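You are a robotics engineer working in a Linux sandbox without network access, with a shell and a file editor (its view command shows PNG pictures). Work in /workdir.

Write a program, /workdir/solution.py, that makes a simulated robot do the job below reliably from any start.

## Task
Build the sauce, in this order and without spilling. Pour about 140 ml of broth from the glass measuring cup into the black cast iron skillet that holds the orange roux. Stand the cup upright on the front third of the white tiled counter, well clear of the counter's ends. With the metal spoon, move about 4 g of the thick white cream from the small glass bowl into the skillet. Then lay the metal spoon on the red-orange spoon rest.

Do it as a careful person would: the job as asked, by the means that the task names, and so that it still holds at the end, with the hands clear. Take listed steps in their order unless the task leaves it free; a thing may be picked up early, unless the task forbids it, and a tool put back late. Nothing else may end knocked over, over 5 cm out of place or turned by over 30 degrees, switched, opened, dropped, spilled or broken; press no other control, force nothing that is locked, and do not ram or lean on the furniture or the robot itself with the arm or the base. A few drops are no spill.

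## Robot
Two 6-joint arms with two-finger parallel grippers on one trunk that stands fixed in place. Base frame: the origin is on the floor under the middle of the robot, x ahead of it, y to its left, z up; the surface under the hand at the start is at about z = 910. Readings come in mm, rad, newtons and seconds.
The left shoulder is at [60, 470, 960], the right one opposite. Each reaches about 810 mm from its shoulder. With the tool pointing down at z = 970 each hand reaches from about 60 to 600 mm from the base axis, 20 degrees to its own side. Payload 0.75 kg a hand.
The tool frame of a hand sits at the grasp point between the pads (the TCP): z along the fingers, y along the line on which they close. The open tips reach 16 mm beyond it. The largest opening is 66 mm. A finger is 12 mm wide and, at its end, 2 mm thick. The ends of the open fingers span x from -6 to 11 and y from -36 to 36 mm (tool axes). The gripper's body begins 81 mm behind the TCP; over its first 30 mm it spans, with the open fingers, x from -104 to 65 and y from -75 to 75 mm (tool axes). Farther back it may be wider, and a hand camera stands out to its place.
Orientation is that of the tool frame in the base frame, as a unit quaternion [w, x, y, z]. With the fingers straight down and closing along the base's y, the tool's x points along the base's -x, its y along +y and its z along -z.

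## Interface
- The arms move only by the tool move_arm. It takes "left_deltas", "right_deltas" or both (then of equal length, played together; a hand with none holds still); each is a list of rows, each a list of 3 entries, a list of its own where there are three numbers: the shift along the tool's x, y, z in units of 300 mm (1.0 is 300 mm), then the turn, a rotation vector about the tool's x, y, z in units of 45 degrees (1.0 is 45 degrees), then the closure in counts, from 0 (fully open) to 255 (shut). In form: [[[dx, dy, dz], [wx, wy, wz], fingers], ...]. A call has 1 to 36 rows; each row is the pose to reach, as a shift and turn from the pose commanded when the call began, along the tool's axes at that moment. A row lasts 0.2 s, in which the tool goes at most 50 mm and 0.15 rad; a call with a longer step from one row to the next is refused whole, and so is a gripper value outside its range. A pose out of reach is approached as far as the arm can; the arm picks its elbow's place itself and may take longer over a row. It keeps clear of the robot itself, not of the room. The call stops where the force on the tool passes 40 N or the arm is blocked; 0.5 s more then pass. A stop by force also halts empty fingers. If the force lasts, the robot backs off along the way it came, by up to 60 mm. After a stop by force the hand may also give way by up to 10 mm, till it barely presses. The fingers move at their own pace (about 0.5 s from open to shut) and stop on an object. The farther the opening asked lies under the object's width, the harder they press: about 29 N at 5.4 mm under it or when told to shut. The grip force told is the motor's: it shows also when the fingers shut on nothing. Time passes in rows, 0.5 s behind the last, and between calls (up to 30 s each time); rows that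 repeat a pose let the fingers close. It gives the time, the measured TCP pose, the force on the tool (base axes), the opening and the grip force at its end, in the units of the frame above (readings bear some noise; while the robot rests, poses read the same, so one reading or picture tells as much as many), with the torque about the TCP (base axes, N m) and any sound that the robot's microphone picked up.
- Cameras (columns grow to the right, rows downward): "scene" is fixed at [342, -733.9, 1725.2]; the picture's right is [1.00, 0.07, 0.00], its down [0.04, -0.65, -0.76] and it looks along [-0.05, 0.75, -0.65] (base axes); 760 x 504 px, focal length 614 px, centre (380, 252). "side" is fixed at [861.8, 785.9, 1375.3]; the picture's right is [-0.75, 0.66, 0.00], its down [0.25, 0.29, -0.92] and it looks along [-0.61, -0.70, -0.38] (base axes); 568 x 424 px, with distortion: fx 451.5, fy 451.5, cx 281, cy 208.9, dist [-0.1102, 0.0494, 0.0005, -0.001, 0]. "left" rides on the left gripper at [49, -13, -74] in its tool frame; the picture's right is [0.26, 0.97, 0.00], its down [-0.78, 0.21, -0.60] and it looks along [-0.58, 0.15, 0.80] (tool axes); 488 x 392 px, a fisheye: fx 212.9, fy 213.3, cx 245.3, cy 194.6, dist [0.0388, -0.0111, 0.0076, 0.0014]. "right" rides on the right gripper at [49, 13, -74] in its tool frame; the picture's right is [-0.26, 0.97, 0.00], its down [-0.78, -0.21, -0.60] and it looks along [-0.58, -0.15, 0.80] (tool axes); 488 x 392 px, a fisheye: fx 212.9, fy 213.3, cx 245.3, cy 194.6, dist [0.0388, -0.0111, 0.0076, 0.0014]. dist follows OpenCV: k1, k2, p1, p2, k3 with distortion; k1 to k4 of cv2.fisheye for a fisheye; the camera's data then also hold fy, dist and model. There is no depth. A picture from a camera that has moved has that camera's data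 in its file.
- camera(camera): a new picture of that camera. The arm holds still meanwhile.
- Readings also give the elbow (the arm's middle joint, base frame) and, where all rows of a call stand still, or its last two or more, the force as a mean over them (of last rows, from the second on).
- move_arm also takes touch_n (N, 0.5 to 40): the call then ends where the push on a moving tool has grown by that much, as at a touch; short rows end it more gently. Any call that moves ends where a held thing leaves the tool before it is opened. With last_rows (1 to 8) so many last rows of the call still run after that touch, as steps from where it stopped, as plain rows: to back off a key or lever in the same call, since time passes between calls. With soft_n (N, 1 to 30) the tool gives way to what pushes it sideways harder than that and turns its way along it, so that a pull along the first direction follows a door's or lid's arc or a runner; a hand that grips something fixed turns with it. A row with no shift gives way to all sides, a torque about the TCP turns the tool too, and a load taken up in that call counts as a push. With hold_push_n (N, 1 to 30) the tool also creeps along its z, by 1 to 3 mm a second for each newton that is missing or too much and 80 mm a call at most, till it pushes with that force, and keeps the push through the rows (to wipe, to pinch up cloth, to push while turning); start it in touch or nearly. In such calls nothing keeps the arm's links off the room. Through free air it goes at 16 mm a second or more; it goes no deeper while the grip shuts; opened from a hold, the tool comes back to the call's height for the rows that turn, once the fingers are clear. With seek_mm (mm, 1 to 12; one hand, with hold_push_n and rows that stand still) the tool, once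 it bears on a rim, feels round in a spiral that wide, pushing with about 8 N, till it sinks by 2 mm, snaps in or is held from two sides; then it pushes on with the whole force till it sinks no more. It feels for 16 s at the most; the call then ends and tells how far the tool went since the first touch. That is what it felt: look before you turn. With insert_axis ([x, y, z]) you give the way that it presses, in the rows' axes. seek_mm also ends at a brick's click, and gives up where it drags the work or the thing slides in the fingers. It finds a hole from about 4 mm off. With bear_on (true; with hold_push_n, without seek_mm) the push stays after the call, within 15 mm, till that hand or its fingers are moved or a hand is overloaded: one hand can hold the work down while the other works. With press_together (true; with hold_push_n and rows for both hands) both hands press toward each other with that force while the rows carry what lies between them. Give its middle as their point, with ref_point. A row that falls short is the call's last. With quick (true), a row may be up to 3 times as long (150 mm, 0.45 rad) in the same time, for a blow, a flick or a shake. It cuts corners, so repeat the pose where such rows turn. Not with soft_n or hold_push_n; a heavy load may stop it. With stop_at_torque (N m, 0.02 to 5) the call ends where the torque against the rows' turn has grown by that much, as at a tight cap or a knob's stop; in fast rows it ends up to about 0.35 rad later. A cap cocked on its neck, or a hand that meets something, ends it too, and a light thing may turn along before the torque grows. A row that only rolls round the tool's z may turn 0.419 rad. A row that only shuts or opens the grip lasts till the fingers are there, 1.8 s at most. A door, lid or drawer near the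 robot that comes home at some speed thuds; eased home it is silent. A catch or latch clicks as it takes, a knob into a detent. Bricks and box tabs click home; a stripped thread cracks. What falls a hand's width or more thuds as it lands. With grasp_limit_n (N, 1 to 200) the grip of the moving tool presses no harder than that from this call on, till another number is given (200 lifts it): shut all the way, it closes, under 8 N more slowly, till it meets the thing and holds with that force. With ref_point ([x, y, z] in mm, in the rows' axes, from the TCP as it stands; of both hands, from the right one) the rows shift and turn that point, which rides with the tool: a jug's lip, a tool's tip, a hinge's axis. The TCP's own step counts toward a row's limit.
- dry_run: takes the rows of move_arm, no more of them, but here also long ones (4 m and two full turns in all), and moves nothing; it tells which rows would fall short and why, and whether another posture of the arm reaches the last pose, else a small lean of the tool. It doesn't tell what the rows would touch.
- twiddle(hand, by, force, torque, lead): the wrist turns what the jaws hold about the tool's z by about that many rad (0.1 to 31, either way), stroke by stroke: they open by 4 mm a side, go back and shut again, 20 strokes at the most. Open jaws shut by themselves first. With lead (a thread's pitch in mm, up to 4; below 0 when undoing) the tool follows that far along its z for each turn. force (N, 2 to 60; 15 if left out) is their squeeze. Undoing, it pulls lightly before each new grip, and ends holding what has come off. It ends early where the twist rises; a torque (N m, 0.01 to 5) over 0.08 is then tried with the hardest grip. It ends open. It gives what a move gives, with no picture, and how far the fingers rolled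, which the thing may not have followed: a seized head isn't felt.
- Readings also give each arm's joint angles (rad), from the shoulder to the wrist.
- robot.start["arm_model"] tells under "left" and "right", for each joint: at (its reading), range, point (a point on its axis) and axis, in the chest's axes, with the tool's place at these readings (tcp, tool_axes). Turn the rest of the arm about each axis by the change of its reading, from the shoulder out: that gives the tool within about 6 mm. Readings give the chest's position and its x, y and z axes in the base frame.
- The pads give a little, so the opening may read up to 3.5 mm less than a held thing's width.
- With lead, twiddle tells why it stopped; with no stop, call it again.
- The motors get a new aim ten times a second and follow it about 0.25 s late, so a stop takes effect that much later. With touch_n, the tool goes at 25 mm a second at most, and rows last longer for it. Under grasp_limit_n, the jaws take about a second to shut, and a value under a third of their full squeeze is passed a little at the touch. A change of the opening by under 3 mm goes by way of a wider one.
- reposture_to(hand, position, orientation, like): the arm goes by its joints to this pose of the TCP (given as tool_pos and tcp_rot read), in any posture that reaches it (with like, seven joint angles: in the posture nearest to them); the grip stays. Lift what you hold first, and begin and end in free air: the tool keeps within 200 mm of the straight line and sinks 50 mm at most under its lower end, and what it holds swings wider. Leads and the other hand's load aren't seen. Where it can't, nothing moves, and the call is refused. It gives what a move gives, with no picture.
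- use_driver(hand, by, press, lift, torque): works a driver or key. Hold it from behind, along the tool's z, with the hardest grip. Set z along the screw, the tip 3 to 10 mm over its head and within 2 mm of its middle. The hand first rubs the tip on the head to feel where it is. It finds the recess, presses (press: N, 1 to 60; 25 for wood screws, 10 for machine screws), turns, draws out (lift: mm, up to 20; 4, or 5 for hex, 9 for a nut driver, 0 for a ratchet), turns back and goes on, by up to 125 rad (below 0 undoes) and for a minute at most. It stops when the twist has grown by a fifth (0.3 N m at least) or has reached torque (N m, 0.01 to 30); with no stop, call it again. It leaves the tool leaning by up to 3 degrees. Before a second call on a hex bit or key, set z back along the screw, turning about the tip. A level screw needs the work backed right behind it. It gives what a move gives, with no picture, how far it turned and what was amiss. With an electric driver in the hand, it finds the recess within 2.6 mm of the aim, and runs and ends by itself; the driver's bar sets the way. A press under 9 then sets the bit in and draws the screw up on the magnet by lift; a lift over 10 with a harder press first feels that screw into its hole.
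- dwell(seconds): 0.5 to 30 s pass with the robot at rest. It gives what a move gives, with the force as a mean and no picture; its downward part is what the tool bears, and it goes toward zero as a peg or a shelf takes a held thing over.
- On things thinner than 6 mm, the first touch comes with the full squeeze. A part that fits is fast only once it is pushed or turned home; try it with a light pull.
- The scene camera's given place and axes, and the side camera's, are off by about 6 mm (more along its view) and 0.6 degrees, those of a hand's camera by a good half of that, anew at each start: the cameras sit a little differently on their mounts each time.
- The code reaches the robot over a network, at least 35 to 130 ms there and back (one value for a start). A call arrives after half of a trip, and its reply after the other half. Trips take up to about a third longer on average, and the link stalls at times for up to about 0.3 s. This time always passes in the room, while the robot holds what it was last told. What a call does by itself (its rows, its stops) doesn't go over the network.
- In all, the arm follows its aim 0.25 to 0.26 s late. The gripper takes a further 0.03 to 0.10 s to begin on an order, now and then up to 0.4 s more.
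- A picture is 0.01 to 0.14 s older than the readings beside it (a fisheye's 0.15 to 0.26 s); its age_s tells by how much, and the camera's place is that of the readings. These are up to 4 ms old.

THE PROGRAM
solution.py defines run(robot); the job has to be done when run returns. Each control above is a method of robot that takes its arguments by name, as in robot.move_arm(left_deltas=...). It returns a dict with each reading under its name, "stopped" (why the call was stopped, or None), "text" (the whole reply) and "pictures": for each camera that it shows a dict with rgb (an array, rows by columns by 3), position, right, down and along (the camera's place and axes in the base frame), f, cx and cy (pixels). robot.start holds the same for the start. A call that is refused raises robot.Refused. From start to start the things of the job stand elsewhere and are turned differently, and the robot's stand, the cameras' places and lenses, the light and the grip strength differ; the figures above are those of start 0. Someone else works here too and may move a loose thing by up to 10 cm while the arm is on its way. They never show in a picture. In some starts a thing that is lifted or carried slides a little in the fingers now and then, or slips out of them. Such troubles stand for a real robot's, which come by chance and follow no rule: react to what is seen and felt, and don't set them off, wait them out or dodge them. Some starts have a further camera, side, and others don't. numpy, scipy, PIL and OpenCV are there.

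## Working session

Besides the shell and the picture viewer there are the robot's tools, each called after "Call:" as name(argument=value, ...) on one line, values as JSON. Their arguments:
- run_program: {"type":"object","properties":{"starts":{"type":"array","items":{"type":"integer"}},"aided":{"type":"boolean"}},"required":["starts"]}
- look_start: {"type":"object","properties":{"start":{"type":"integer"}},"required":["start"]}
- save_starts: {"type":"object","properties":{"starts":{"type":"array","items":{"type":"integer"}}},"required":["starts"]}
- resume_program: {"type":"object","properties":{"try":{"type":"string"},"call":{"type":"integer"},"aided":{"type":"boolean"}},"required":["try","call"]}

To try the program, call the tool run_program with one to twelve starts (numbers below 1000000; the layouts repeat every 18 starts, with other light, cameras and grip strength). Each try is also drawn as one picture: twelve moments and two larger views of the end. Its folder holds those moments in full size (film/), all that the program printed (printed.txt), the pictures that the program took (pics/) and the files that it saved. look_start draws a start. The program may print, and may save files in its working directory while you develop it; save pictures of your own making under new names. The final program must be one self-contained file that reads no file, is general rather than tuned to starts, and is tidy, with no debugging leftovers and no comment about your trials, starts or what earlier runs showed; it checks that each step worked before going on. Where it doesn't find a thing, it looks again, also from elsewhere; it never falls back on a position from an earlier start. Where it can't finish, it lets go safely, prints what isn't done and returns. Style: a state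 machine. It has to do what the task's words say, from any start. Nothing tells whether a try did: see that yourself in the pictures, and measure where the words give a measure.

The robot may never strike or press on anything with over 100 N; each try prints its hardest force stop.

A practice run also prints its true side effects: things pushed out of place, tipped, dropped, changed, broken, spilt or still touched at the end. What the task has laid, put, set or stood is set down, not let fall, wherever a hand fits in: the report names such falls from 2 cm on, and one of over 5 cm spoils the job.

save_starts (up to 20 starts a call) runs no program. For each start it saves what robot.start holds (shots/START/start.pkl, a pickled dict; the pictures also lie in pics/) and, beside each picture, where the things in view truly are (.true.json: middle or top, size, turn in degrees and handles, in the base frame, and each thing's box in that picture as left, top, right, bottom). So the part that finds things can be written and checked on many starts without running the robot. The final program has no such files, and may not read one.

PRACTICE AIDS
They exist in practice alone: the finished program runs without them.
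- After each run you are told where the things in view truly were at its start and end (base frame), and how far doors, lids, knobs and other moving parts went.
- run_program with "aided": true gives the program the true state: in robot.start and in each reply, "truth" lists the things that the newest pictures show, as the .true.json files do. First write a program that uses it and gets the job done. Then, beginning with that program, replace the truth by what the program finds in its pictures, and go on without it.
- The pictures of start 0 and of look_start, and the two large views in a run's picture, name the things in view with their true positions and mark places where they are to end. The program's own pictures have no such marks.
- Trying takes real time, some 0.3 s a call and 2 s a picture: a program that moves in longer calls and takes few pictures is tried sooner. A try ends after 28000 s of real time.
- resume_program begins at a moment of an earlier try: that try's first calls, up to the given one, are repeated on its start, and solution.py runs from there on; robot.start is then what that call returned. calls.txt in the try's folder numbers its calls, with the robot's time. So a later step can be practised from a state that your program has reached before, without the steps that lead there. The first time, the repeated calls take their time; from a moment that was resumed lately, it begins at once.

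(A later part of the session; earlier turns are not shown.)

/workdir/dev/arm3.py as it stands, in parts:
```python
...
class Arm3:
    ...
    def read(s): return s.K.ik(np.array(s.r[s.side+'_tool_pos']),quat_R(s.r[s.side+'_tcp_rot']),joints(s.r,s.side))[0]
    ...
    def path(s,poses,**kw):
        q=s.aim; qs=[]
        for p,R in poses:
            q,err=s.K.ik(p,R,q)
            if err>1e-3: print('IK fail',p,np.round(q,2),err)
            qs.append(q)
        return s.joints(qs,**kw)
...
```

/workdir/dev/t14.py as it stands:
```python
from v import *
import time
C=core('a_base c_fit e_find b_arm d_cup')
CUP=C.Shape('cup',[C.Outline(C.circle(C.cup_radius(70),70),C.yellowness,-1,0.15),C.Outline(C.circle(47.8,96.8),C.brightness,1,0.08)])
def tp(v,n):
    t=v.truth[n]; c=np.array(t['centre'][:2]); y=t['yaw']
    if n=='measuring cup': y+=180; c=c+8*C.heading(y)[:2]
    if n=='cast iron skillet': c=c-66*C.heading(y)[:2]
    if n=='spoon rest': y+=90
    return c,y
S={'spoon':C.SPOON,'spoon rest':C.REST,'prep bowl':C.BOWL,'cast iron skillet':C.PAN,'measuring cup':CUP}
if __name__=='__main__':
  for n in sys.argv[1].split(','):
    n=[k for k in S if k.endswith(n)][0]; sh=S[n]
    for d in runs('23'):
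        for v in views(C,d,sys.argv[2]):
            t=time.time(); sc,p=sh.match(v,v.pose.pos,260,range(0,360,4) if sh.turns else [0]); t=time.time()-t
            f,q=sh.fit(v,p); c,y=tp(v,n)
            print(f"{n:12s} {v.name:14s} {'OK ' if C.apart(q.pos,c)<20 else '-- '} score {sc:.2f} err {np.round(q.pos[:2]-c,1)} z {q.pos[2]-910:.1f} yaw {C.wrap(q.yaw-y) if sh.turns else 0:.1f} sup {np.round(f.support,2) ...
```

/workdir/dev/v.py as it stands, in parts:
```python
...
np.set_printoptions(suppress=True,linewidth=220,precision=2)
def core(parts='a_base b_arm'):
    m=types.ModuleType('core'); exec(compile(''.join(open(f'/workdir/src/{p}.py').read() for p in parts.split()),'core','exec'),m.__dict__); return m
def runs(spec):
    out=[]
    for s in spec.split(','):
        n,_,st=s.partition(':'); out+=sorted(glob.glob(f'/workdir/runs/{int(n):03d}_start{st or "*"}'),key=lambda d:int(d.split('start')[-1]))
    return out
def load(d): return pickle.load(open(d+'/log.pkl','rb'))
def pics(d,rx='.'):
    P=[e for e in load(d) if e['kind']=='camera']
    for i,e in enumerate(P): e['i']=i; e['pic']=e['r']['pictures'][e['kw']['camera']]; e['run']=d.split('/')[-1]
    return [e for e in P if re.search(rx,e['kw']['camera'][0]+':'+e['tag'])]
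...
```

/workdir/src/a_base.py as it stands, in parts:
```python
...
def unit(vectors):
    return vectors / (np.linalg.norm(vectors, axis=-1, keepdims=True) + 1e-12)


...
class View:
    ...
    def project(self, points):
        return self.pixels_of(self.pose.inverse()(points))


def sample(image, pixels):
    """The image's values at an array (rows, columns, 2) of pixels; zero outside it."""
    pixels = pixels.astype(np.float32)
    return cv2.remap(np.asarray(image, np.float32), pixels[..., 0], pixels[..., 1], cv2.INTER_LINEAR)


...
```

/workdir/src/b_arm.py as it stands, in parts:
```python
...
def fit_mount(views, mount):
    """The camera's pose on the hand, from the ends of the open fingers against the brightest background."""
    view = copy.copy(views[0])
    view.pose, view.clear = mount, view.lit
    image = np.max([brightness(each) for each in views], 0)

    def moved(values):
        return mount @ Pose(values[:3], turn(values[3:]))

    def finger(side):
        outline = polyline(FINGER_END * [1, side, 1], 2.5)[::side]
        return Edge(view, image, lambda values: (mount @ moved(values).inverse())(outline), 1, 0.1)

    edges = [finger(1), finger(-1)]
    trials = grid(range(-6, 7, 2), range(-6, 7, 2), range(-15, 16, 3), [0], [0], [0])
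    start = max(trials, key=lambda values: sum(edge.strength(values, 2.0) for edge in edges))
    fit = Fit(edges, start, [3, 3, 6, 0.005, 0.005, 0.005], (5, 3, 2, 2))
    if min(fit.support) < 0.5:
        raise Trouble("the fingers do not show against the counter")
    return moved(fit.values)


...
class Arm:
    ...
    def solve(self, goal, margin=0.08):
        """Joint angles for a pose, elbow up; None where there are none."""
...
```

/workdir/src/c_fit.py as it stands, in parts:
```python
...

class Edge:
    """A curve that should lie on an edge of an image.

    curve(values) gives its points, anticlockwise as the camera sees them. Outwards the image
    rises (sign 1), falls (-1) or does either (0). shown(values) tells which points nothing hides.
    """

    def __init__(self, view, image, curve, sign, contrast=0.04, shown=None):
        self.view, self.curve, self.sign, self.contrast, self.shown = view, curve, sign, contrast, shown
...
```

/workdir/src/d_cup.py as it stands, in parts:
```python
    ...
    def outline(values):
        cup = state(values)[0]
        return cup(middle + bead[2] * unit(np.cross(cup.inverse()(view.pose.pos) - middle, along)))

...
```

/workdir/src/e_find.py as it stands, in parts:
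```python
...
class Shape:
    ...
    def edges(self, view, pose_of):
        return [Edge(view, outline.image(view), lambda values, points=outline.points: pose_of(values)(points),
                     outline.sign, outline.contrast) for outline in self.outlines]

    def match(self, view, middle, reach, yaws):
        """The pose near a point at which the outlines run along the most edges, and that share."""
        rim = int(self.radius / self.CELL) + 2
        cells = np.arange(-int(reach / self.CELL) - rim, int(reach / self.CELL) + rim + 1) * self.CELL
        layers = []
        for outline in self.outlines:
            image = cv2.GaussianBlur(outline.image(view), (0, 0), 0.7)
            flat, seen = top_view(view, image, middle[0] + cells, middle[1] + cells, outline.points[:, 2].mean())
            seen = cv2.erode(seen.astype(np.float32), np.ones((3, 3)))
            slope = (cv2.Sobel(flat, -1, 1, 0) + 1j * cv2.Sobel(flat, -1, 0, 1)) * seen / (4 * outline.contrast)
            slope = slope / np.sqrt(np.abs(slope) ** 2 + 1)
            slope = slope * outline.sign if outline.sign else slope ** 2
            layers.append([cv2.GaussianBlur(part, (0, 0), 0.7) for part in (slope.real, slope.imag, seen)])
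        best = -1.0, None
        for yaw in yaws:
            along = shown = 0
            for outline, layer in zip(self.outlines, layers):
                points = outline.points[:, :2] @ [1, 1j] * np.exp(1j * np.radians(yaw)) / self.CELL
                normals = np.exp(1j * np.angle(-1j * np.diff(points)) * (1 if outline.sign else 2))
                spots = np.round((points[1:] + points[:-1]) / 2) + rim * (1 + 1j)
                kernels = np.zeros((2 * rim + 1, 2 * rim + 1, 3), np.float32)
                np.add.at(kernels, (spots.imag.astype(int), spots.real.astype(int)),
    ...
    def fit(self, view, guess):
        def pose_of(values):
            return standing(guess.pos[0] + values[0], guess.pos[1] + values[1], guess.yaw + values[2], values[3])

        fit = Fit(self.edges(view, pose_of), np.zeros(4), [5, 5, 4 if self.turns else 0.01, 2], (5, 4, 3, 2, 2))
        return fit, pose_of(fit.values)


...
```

```bash
cd /workdir; python - <<'E'
p='src/c_fit.py'; s=open(p).read()
a=s.index('class Edge:')
s=s[:a]+'''def edge_field(image, seen, sign, contrast):
    """The slope of an image as a complex number of size up to 1, with its angle doubled if it has no sign."""
    slope = (cv2.Sobel(image, -1, 1, 0) + 1j * cv2.Sobel(image, -1, 0, 1)) * seen / (4 * contrast)
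    slope = slope / np.sqrt(np.abs(slope) ** 2 + 1)
    slope = slope * sign if sign else slope ** 2
    return [cv2.GaussianBlur(part, (0, 0), 0.7) for part in (slope.real, slope.imag)]


class Edge:
    """A curve that should lie on an edge of an image.

    curve(values) gives its points, anticlockwise as the camera sees them. Outwards the image
    rises (sign 1), falls (-1) or does either (0). shown(values) tells which points nothing hides.
    """

    def __init__(self, view, image, curve, sign, contrast, shown=None):
        self.view, self.curve, self.sign, self.contrast, self.shown = view, curve, sign, contrast, shown
        self.image = cv2.GaussianBlur(np.asarray(image, np.float32), (0, 0), 0.7)
        self.clear = view.clear.astype(np.float32)

    def pixels(self, values):
        pixels = self.view.project(self.curve(values))
        return (pixels[1:] + pixels[:-1]) / 2

    def normals(self, values):
        return unit(np.diff(self.view.project(self.curve(values)), axis=0))[:, ::-1] * [-1, 1]

    def unhidden(self, values):
        shown = np.ones(len(self.curve(values)), bool) if self.shown is None else self.shown(values)
        return shown[1:] & shown[:-1]

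    def agreement(self, values, changes):
        """How much edge runs along the curve, for each of many small changes of the values."""
        pixels, normals = self.pixels(values), self.normals(values) @ [1, 1j]
        slope = np.array([self.pixels(values + step) - pixels for step in np.eye(len(values)) * 1e-3]) / 1e-3
        trials = pixels + np.tensordot(changes, slope, 1)
        normals = normals ** (1 if self.sign else 2) * self.unhidden(values)
        real, imaginary = edge_field(self.image, self.clear, self.sign, self.contrast)
        return sample(real, trials) @ normals.real + sample(imaginary, trials) @ normals.imag

    def search(self, values, reach):
        """For each point: its outward normal, the edge's pixel, whether it is in view, and its weight."""
        offsets = np.arange(-reach - 1.5, reach + 1.6, 0.5)
        middles, normals = self.pixels(values), self.normals(values)
        lines = middles[:, None] + normals[:, None] * offsets[:, None]
        clear, profile = sample(self.clear, lines) > 0.5, sample(self.image, lines)
        visible = clear[:, np.abs(offsets) <= 3].all(1) & self.unhidden(values)
        rise = (profile[:, 4:] - profile[:, :-4]) * clear[:, 2:-2]
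        rise, offsets = np.abs(rise) if self.sign == 0 else self.sign * rise, offsets[2:-2]
        before, at, after = rise[:, :-2], rise[:, 1:-1], rise[:, 2:]
        merit = (at >= before) * (at > after) * np.sqrt(np.maximum(at, 0)) / (1 + (offsets[1:-1] / reach) ** 2)
        pick = np.arange(len(merit)), merit.argmax(1)
        finer = (after - before)[pick] / (4 * np.maximum((2 * at - before - after)[pick], 1e-6))
        found = middles + normals * (offsets[1:-1][pick[1]] + np.clip(finer, -0.25, 0.25))[:, None]
        weight = np.clip(at[pick] / self.contrast - 0.5, 0, 1) * (merit[pick] > 0) * visible
        return normals, found, visible, weight


class Fit:
    """Moves a model's values, which are expected within their spread, until its curves lie on their edges.

    support tells for each edge what share of its points in view found it, and seen what share is in view.
    """

    def __init__(self, edges, expected, spread, tries=5, reaches=(4, 3, 2, 2)):
        self.edges, self.expected, self.spread = edges, np.array(expected, float), np.array(spread, float)
        draws = np.random.default_rng(0).normal(size=(6000, len(spread)))
        merits = sum(edge.agreement(self.expected, draws * self.spread) for edge in edges)
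        starts = self.expected + self.spread * draws[np.argsort(-merits)[:tries]]
        self.values = max((self.descend(start, reaches) for start in [self.expected, *starts]), key=self.merit)
        tallies = [self.tally(edge, self.values) for edge in edges]
        self.support = [float(hits.sum() / max(visible.sum(), 1)) for hits, visible in tallies]
        self.seen = [float(visible.mean()) for _, visible in tallies]

    @staticmethod
    def tally(edge, values):
        normals, found, visible, weight = edge.search(values, 2)
        return weight * np.exp(-((edge.pixels(values) - found) * normals).sum(1) ** 4 / 2), visible

    def merit(self, values):
        hits = sum(self.tally(edge, values)[0].sum() for edge in self.edges)
        return hits - 0.5 * (((values - self.expected) / self.spread) ** 2).sum()

    def descend(self, values, reaches):
        for reach in reaches:
            searches = [edge.search(values, reach) for edge in self.edges]
            normals, found, _, weights = (np.concatenate(part) for part in zip(*searches))

            def misses(at):
                return ((np.concatenate([edge.pixels(at) for edge in self.edges]) - found) * normals).sum(1)

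            miss = misses(values)
            slope = np.column_stack([misses(values + 0.01 * step) - miss for step in np.diag(self.spread)]) / 0.01
            shift = np.zeros(len(values))
            for width in (1.0, 0.6, 0.4, 0.3):
                weight = weights / (1 + ((miss + slope @ shift) / (width * reach)) ** 2) ** 2 / (0.5 * reach) ** 2
                shift = -np.linalg.solve((slope.T * weight) @ slope + np.eye(len(values)),
                                         slope.T @ (weight * miss) + (values - self.expected) / self.spread)
            values = values + shift * self.spread
        return values
'''
open(p,'w').write(s)
p='src/e_find.py'; s=open(p).read()
a=s.index("            slope = (cv2.Sobel(flat"); b=s.index("        best = -1.0")
s=s[:a]+"            layers.append(edge_field(flat, seen, outline.sign, outline.contrast) + [seen])\n"+s[b:]
s=s.replace("[5, 5, 4 if self.turns else 0.01, 2], (5, 4, 3, 2, 2))","[2.5, 2.5, 1.5 if self.turns else 0.01, 2])")
open(p,'w').write(s)
p='src/b_arm.py'; s=open(p).read()
a=s.index("    edges = [finger(1)"); b=s.index("    if min(fit.support)")
s=s[:a]+"    fit = Fit([finger(1), finger(-1)], np.zeros(6), [3, 3, 6, 0.005, 0.005, 0.005])\n"+s[b:]
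open(p,'w').write(s)
E
cd dev; sed -i "s/def core(parts='a_base b_arm')/def core(parts='a_base c_fit e_find b_arm d_cup')/" v.py
python - <<'E'
import pickle,glob,numpy as np
for f in sorted(glob.glob('/workdir/runs/023*/cal.pkl')):
    print(f,{h:(np.degrees(o).round(1).tolist(),p.round(1).tolist()) for h,(o,p,R) in pickle.load(open(f,'rb')).items()})
E
rm ../runs/023*/cal.pkl; python t14.py spoon 'l:(spoonfar|spoonpre|spoonat|restend)' | cut -c 13-
python - <<'E'
import pickle,glob,numpy as np
for f in sorted(glob.glob('/workdir/runs/023*/cal.pkl')):
    print(f,{h:(np.degrees(o).round(1).tolist(),p.round(1).tolist()) for h,(o,p,R) in pickle.load(open(f,'rb')).items()})
E
```

```text
/workdir/runs/023_start0/cal.pkl {'left': ([1.4, -0.2, -0.2, -4.9, -2.8, 0.9], [51.5, -12.2, -73.8]), 'right': ([0.4, -0.0, -0.0, 0.4, 2.2, -1.6], [52.2, 14.2, -80.4])}
/workdir/runs/023_start16/cal.pkl {'left': ([-1.4, -0.3, -0.3, 4.0, -1.6, 1.8], [47.7, -12.7, -73.2]), 'right': ([-0.2, -0.0, -0.0, 3.0, 0.4, -1.0], [52.4, 11.6, -73.3])}
/workdir/runs/023_start2/cal.pkl {'left': ([-0.8, -0.1, -0.1, 5.3, -0.4, 1.6], [46.0, -13.7, -73.8]), 'right': ([-0.4, 0.1, 0.1, 0.3, -1.7, 1.7], [46.4, 10.7, -66.8])}
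/workdir/runs/023_start8/cal.pkl {'left': ([0.3, -0.2, -0.2, -1.5, 0.7, 0.4], [47.7, -14.2, -72.5]), 'right': ([-0.1, -0.1, -0.1, 0.4, 1.2, 3.0], [46.3, 11.8, -69.1])}
 0/19 spoonfar  OK  score 0.72 err [7.8 6.1] z 0.9 yaw 0.4 sup [0.81 0.91] seen [1. 1.] t 0.8
 0/20 spoonpre  OK  score 0.69 err [8.4 5.9] z 1.7 yaw 0.2 sup [0.88 0.89] seen [1. 1.] t 0.7
 0/21 spoonat   OK  score 0.61 err [8.4 5.8] z 1.6 yaw 0.1 sup [0.76 0.89] seen [1.   0.91] t 0.8
 0/28 restend   OK  score 0.57 err [13.   6.5] z 0.7 yaw -1.3 sup [0.45 0.83] seen [1. 1.] t 0.8
 2/19 spoonfar  OK  score 0.59 err [ 0.5 -9.1] z 1.5 yaw 0.5 sup [0.85 0.66] seen [1. 1.] t 0.8
 2/20 spoonpre  OK  score 0.58 err [ 1.2 -9.5] z 0.5 yaw 0.2 sup [0.65 0.76] seen [1. 1.] t 0.8
 2/21 spoonat   OK  score 0.52 err [0.9 2.2] z 0.0 yaw 1.0 sup [0.65 0.21] seen [1.   0.75] t 0.8
 2/28 restend   OK  score 0.65 err [ 2.7 -7.5] z 2.0 yaw 0.6 sup [0.51 0.73] seen [1. 1.] t 0.9
 8/19 spoonfar  OK  score 0.72 err [-0.2  6.9] z 1.3 yaw -0.9 sup [0.74 0.96] seen [1. 1.] t 0.9
 8/20 spoonpre  OK  score 0.61 err [0.4 6.4] z 1.4 yaw -1.0 sup [0.61 0.87] seen [1. 1.] t 0.8
 8/21 spoonat   OK  score 0.56 err [0.7 5.2] z 2.2 yaw -0.7 sup [0.63 0.92] seen [1.   0.64] t 0.8
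 8/28 restend   OK  score 0.75 err [0.6 2.5] z 2.7 yaw -0.8 sup [0.59 0.85] seen [1. 1.] t 0.8
 16/19 spoonfar OK  score 0.67 err [11.3 -2.2] z 1.8 yaw 0.4 sup [0.75 0.95] seen [1. 1.] t 0.7
 16/20 spoonpre OK  score 0.58 err [11.3 -2.5] z 2.4 yaw 0.1 sup [0.66 0.9 ] seen [1.   0.89] t 0.9
 16/21 spoonat  OK  score 0.45 err [10.5 -2.6] z 2.4 yaw 0.1 sup [0.67 0.86] seen [1.   0.57] t 0.9
 16/28 restend  OK  score 0.69 err [12.2  0.1] z 3.3 yaw -0.9 sup [0.5  0.79] seen [1. 1.] t 0.8
/workdir/runs/023_start0/cal.pkl {'left': ([1.4, -0.2, -0.2, -4.9, -2.8, 0.9], [51.5, -12.2, -73.8]), 'right': ([0.4, -0.0, -0.0, 0.4, 2.2, -1.5], [52.2, 14.2, -80.3])}
/workdir/runs/023_start16/cal.pkl {'left': ([-1.4, -0.3, -0.3, 4.0, -1.6, 1.8], [47.7, -12.7, -73.2]), 'right': ([-0.2, -0.0, -0.0, 3.0, 0.4, -1.1], [52.4, 11.7, -73.4])}
/workdir/runs/023_start2/cal.pkl {'left': ([-0.8, -0.1, -0.1, 5.3, -0.4, 1.7], [46.0, -13.6, -73.7]), 'right': ([-0.4, 0.1, 0.1, 0.3, -1.7, 1.7], [46.4, 10.7, -66.8])}
/workdir/runs/023_start8/cal.pkl {'left': ([0.4, -0.2, -0.2, -1.5, 0.7, 0.4], [47.7, -14.2, -72.6]), 'right': ([-0.1, -0.1, -0.1, 0.4, 1.2, 3.0], [46.3, 11.8, -69.2])}
```

```bash
cd /workdir; python - <<'E'
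import pickle,numpy as np
for s in range(18):
    r=pickle.load(open(f'shots/{s}/start.pkl','rb')); print(s,r['left_tool_pos'],r['right_tool_pos'],np.round(r['left_joint angles'],2).tolist(),np.round(r['right_joint angles'],2).tolist())
E
grep -h -A12 -i "side effect" runs/023_start2/*.txt | head -30; ls runs/023_start2; grep INHAND runs/023_start8/printed.txt | tail -8; python - <<'E'
import sys; sys.path.insert(0,'/workdir/dev')
from v import *
for d in runs('23'):
    e=pics(d,'restend')[0]; print(e['truth']['spoon'],e['truth']['spoon rest'])
E
```

```text
0 [273.5, 225.8, 1165.0] [300.5, -470.0, 1158.1] [0.85, -0.05, 0.0, 1.27, 0.0, 1.93, 0.85] [0.0, -0.34, 0.0, 1.58, -0.0, 1.9, 0.0]
1 [289.9, 301.7, 1165.8] [300.3, -470.2, 1158.8] [0.63, -0.18, 0.0, 1.42, 0.0, 1.92, 0.63] [0.0, -0.34, 0.0, 1.58, -0.0, 1.9, -0.0]
2 [298.7, 293.0, 1165.6] [300.7, -470.1, 1158.4] [0.64, -0.14, 0.0, 1.38, 0.0, 1.92, 0.64] [0.0, -0.34, 0.0, 1.58, 0.0, 1.9, -0.0]
3 [254.8, 139.5, 1165.1] [300.4, -469.8, 1158.6] [1.04, 0.17, 0.0, 0.99, 0.0, 1.99, 1.04] [0.0, -0.34, 0.0, 1.58, 0.0, 1.9, 0.0]
4 [307.8, 284.5, 1165.9] [300.5, -470.8, 1157.9] [0.64, -0.1, 0.0, 1.33, 0.0, 1.92, 0.64] [-0.0, -0.34, 0.0, 1.58, -0.0, 1.9, -0.0]
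5 [263.0, 122.1, 1164.8] [263.7, -121.5, 1164.9] [1.04, 0.26, 0.0, 0.87, 0.0, 2.03, 1.04] [1.04, 0.26, 0.0, 0.86, 0.0, 2.03, 1.04]
6 [293.1, 200.2, 1165.2] [300.5, -470.4, 1158.1] [0.86, 0.07, 0.0, 1.13, 0.0, 1.96, 0.86] [0.0, -0.34, 0.0, 1.58, -0.0, 1.9, -0.0]
7 [312.1, 322.3, 1165.4] [300.7, -469.7, 1158.4] [0.53, -0.16, 0.0, 1.39, 0.0, 1.92, 0.53] [0.0, -0.34, 0.0, 1.58, 0.0, 1.9, 0.0]
8 [342.7, 399.0, 1165.5] [300.6, -470.1, 1158.5] [0.25, -0.16, 0.0, 1.4, -0.0, 1.92, 0.25] [0.0, -0.34, 0.0, 1.58, -0.0, 1.9, -0.0]
9 [293.4, 299.5, 1165.5] [300.7, -469.9, 1158.5] [0.63, -0.17, 0.0, 1.4, -0.0, 1.92, 0.63] [0.0, -0.34, 0.0, 1.58, 0.0, 1.9, -0.0]
10 [257.3, 135.3, 1164.4] [300.5, -470.0, 1157.9] [1.04, 0.2, 0.0, 0.96, 0.0, 2.0, 1.04] [-0.0, -0.34, 0.0, 1.58, 0.0, 1.9, -0.0]
11 [277.1, 314.3, 1165.8] [300.5, -470.1, 1158.0] [0.62, -0.24, 0.0, 1.47, 0.0, 1.92, 0.62] [-0.0, -0.34, 0.0, 1.58, 0.0, 1.9, 0.0]
12 [318.2, 386.9, 1166.2] [300.4, -470.4, 1158.5] [0.31, -0.23, 0.0, 1.46, 0.0, 1.92, 0.31] [0.0, -0.34, 0.0, 1.58, -0.0, 1.9, -0.0]
13 [284.6, 211.8, 1165.0] [300.4, -470.0, 1158.3] [0.86, 0.01, 0.0, 1.2, 0.0, 1.94, 0.85] [0.0, -0.34, 0.0, 1.58, -0.0, 1.9, 0.0]
14 [288.4, 206.2, 1165.2] [300.2, -470.0, 1158.7] [0.86, 0.04, 0.0, 1.17, 0.0, 1.95, 0.86] [0.0, -0.34, 0.0, 1.58, 0.0, 1.9, 0.0]
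15 [305.1, 287.3, 1165.1] [300.2, -470.1, 1158.2] [0.64, -0.11, 0.0, 1.34, -0.0, 1.92, 0.64] [-0.0, -0.34, 0.0, 1.58, 0.0, 1.9, 0.0]
16 [267.7, 113.1, 1164.2] [254.0, -140.0, 1164.8] [1.04, 0.31, 0.0, 0.79, 0.0, 2.06, 1.04] [1.04, 0.17, 0.0, 0.99, 0.0, 1.99, 1.04]
17 [304.1, 183.3, 1164.4] [277.8, -84.8, 1164.2] [0.87, 0.14, 0.0, 1.03, 0.0, 1.98, 0.86] [1.06, 0.51, 0.0, 0.45, 0.0, 2.19, 1.05]
cal.pkl
calls.txt
film
film.png
log.pkl
pics
printed.txt
solution.py
   INHAND spoon spoonlift [15.4  0.6 18.1] tilt 0 yaw 84.0 foot [930.0, 949.0] toolpitch 64.3 w 7.6
   INHAND spoon spoonlift [15.4  0.5 17.8] tilt 0 yaw 83.0 foot [1035.0, 1054.0] toolpitch 64.9 w 7.6
   INHAND spoon bowlfar [18.2  2.6 18.8] tilt 1 yaw -5.0 foot [1031.0, 1050.0] toolpitch 64.5 w 7.6
   INHAND spoon bowlpre [19.2  2.4 19. ] tilt 30 yaw -6.0 foot [954.0, 1065.0] toolpitch 84.8 w 7.6
   INHAND spoon tipup [17.8  2.7 18.5] tilt 14 yaw -6.0 foot [995.0, 1057.0] toolpitch 51.0 w 7.6
   INHAND spoon restfar [18.9  1.6 18.3] tilt 1 yaw -3.0 foot [1038.0, 1057.0] toolpitch 65.0 w 7.6
   INHAND spoon restpre [18.9  1.  19.2] tilt 0 yaw -4.0 foot [960.0, 979.0] toolpitch 65.0 w 7.6
   INHAND spoon restat [19.1  1.6 19.2] tilt 0 yaw -3.0 foot [917.0, 935.0] toolpitch 64.8 w 7.6
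{'name': 'spoon', 'centre': [339.0, 478.0, 927.0], 'size': [189.0, 39.0, 18.0], 'yaw': -14.0, 'tilt': 14, 'foot_top_z': [907.0, 947.0], 'handles': [[313.0, 484.0, 929.0]]} {'name': 'spoon rest', 'centre': [360.0, 485.0, 917.0], 'size': [98.0, 230.0, 14.0], 'yaw': -90.0, 'tilt': 0, 'foot_top_z': [910.0, 924.0]}
{'name': 'spoon', 'centre': [422.0, 480.0, 923.0], 'size': [189.0, 39.0, 18.0], 'yaw': 89.0, 'tilt': 0, 'foot_top_z': [914.0, 932.0], 'handles': [[421.0, 454.0, 922.0]]} {'name': 'spoon rest', 'centre': [423.0, 475.0, 917.0], 'size': [98.0, 230.0, 14.0], 'yaw': 0.0, 'tilt': 0, 'foot_top_z': [910.0, 924.0]}
{'name': 'spoon', 'centre': [346.0, 501.0, 923.0], 'size': [189.0, 39.0, 18.0], 'yaw': -3.0, 'tilt': 0, 'foot_top_z': [914.0, 932.0], 'handles': [[319.0, 502.0, 922.0]]} {'name': 'spoon rest', 'centre': [342.0, 500.0, 917.0], 'size': [98.0, 230.0, 14.0], 'yaw': -89.0, 'tilt': 0, 'foot_top_z': [910.0, 924.0]}
{'name': 'spoon', 'centre': [412.0, 337.0, 923.0], 'size': [189.0, 39.0, 18.0], 'yaw': 0.0, 'tilt': 0, 'foot_top_z': [914.0, 932.0], 'handles': [[386.0, 337.0, 922.0]]} {'name': 'spoon rest', 'centre': [410.0, 335.0, 917.0], 'size': [98.0, 230.0, 14.0], 'yaw': -90.0, 'tilt': 0, 'foot_top_z': [910.0, 924.0]}
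```

```bash
cd /workdir; tail -n 24 runs/020_start7/solution.py; grep -n "def frame" -A3 dev/*.py; cut -c1-220 runs/020_start7/printed.txt | tail -20; ls runs/005_start7; grep -i -E "slid|cup" runs/005_start7/printed.txt | cut -c1-200 | head -30
```

```text
import sys,time,os; sys.path.insert(0,'/workdir/dev')
from sp import *
def run(robot):
    log=[]; t0=time.time()
    try:
        L=revive_at(robot,log,18,99)
        b=np.array([387,210,908.]); y=-15; d=heading(y)
        L.go(*at(TIP,b+d*28+[0,0,95],y,-14),about=tp,hold=5,step=25); L.snap(tag='tipup')
        sk=np.array([362,12,910.]); a=-57; w=sk-heading(a)*40
        L.go(*at(B,w+[0,0,110],a+20,-8),about=bp,step=40); L.snap(tag='carried')
        for r in(35,60,90):
            L.go(*at(B,w+[0,0,115],a+20,5,r),about=bp,turn=.14,hold=4); L.snap(tag=f'r{r}')
        robot.dwell(seconds=2); L.snap(tag='r90 later')
        L.go(*at(B,w+[0,0,110],a+20,-5),about=bp,turn=.14); L.snap(tag='end')
    finally:
        pickle.dump(log,open('log.pkl','wb')); print('wall',time.time()-t0)
dev/arm3.py:84:def frame(yaw,down=0,roll=0): return rv([0,0,np.radians(yaw)])@rv([0,np.radians(down),0])@rv([np.radians(roll),0,0])
t=26.4 w18 l aim [304.1 232.2 982.1] err [-1.8 -0.3 -0.4] rot [-0.  -0.2  0.1] dir [ 1 -1  1 -1 -1  1] lag [ 7 17 -5 -9 15 16] sag [  9   5   1 -11  10  17] b [ 2 13  7  2  4  2] F [6.3, -10.0, 0.6] w 7.0 q [ 1.04 -0.31 
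  snap left tipup 5.0 {'centre': [315.0, 227.0, 978.0], 'yaw': -15.0, 'tilt': 14, 'foot_top_z': [947.0, 1010.0], 'handles': [[291.0, 234.0, 972.0]]}
t=28.9 w5 l aim [ 269.9   98.5 1025. ] err [ 3.7 -0.3 -0.7] rot [ 0.2 -0.1 -0. ] dir [ 1  1 -1  1  1 -1] lag [-2  1  0 -9  6  7] sag [ 1 13 -5 -8 10  7] b [ 2 12  6  2  4  1] F [-3.1, 12.2, -5.7] w 7.0 q [ 1.18 -0.06  1.
  snap left carried 3.7 {'centre': [283.0, 87.0, 1018.0], 'yaw': -37.0, 'tilt': 8, 'foot_top_z': [997.0, 1040.0], 'handles': [[262.0, 102.0, 1014.0]]}
t=31.8 w7 l aim [ 266.4   88.8 1046.6] err [-1.5 -0.9 -0.7] rot [-0.1  0.  -0.3] dir [ 1  1 -1 -1  1 -1] lag [ 3  2  3 -5  2  8] sag [ 5 13 -3 -7  7  7] b [ 2 12  6  2  4  1] F [-1.9, 16.0, -6.4] w 7.0 q [ 1.37  0.25  1.
  snap left r35 5.1 {'centre': [276.0, 81.0, 1037.0], 'yaw': -37.0, 'tilt': 35, 'foot_top_z': [1010.0, 1064.0], 'handles': [[255.0, 97.0, 1039.0]]}
t=34.3 w6 l aim [ 263.    85.  1041.1] err [0.9 0.8 0.7] rot [-0.1  0.4 -0.2] dir [ 1  1 -1 -1  1 -1] lag [ 0 -3  6 -1 -3  2] sag [ 2  9 -1 -3  2  2] b [ 2 12  6  2  4  1] F [-0.3, 9.2, 0.4] w 7.0 q [ 1.47  0.41  1.4  -0
  snap left r60 3.8 {'centre': [276.0, 80.0, 1035.0], 'yaw': -37.0, 'tilt': 60, 'foot_top_z': [1004.0, 1065.0], 'handles': [[255.0, 96.0, 1037.0]]}
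t=37.0 w66 l aim [ 261.    83.6 1032.5] err [0.8 0.3 0.1] rot [-0.   0.2  0.1] dir [ 1  1  1 -1  1 -1] lag [-2 -2 -6  1 -4  0] sag [ 1 10  0 -2  1 -1] b [ 2 12  6  2  4  1] F [1.8, -0.7, 3.5] w 7.0 q [ 1.52  0.58  1.47 -
  snap left r90 9.1 {'centre': [275.0, 79.0, 1029.0], 'yaw': -37.0, 'tilt': 90, 'foot_top_z': [1001.0, 1057.0], 'handles': [[254.0, 95.0, 1031.0]]}
  snap left r90 later 2.6 {'centre': [274.0, 79.0, 1029.0], 'yaw': -37.0, 'tilt': 90, 'foot_top_z': [1000.0, 1057.0], 'handles': [[254.0, 95.0, 1031.0]]}
t=44.0 w8 l aim [ 270.2   98.3 1029.7] err [-0.2 -0.6 -2.2] rot [ 0.7 -0.2  0.2] dir [-1 -1  1  1 -1 -1] lag [  9  28  -9 -16  12  10] sag [  6  15  -3 -12   7   9] b [ 3 12  6  3  5  1] F [5.2, -15.0, 3.6] w 7.0 q [ 1.1
  snap left end 7.6 {'centre': [279.0, 87.0, 1020.0], 'yaw': -37.0, 'tilt': 4, 'foot_top_z': [1004.0, 1037.0], 'handles': [[258.0, 102.0, 1018.0]]}
wall 166.82506775856018
calls.txt
film
film.png
log.pkl
pics
printed.txt
solution.py
```

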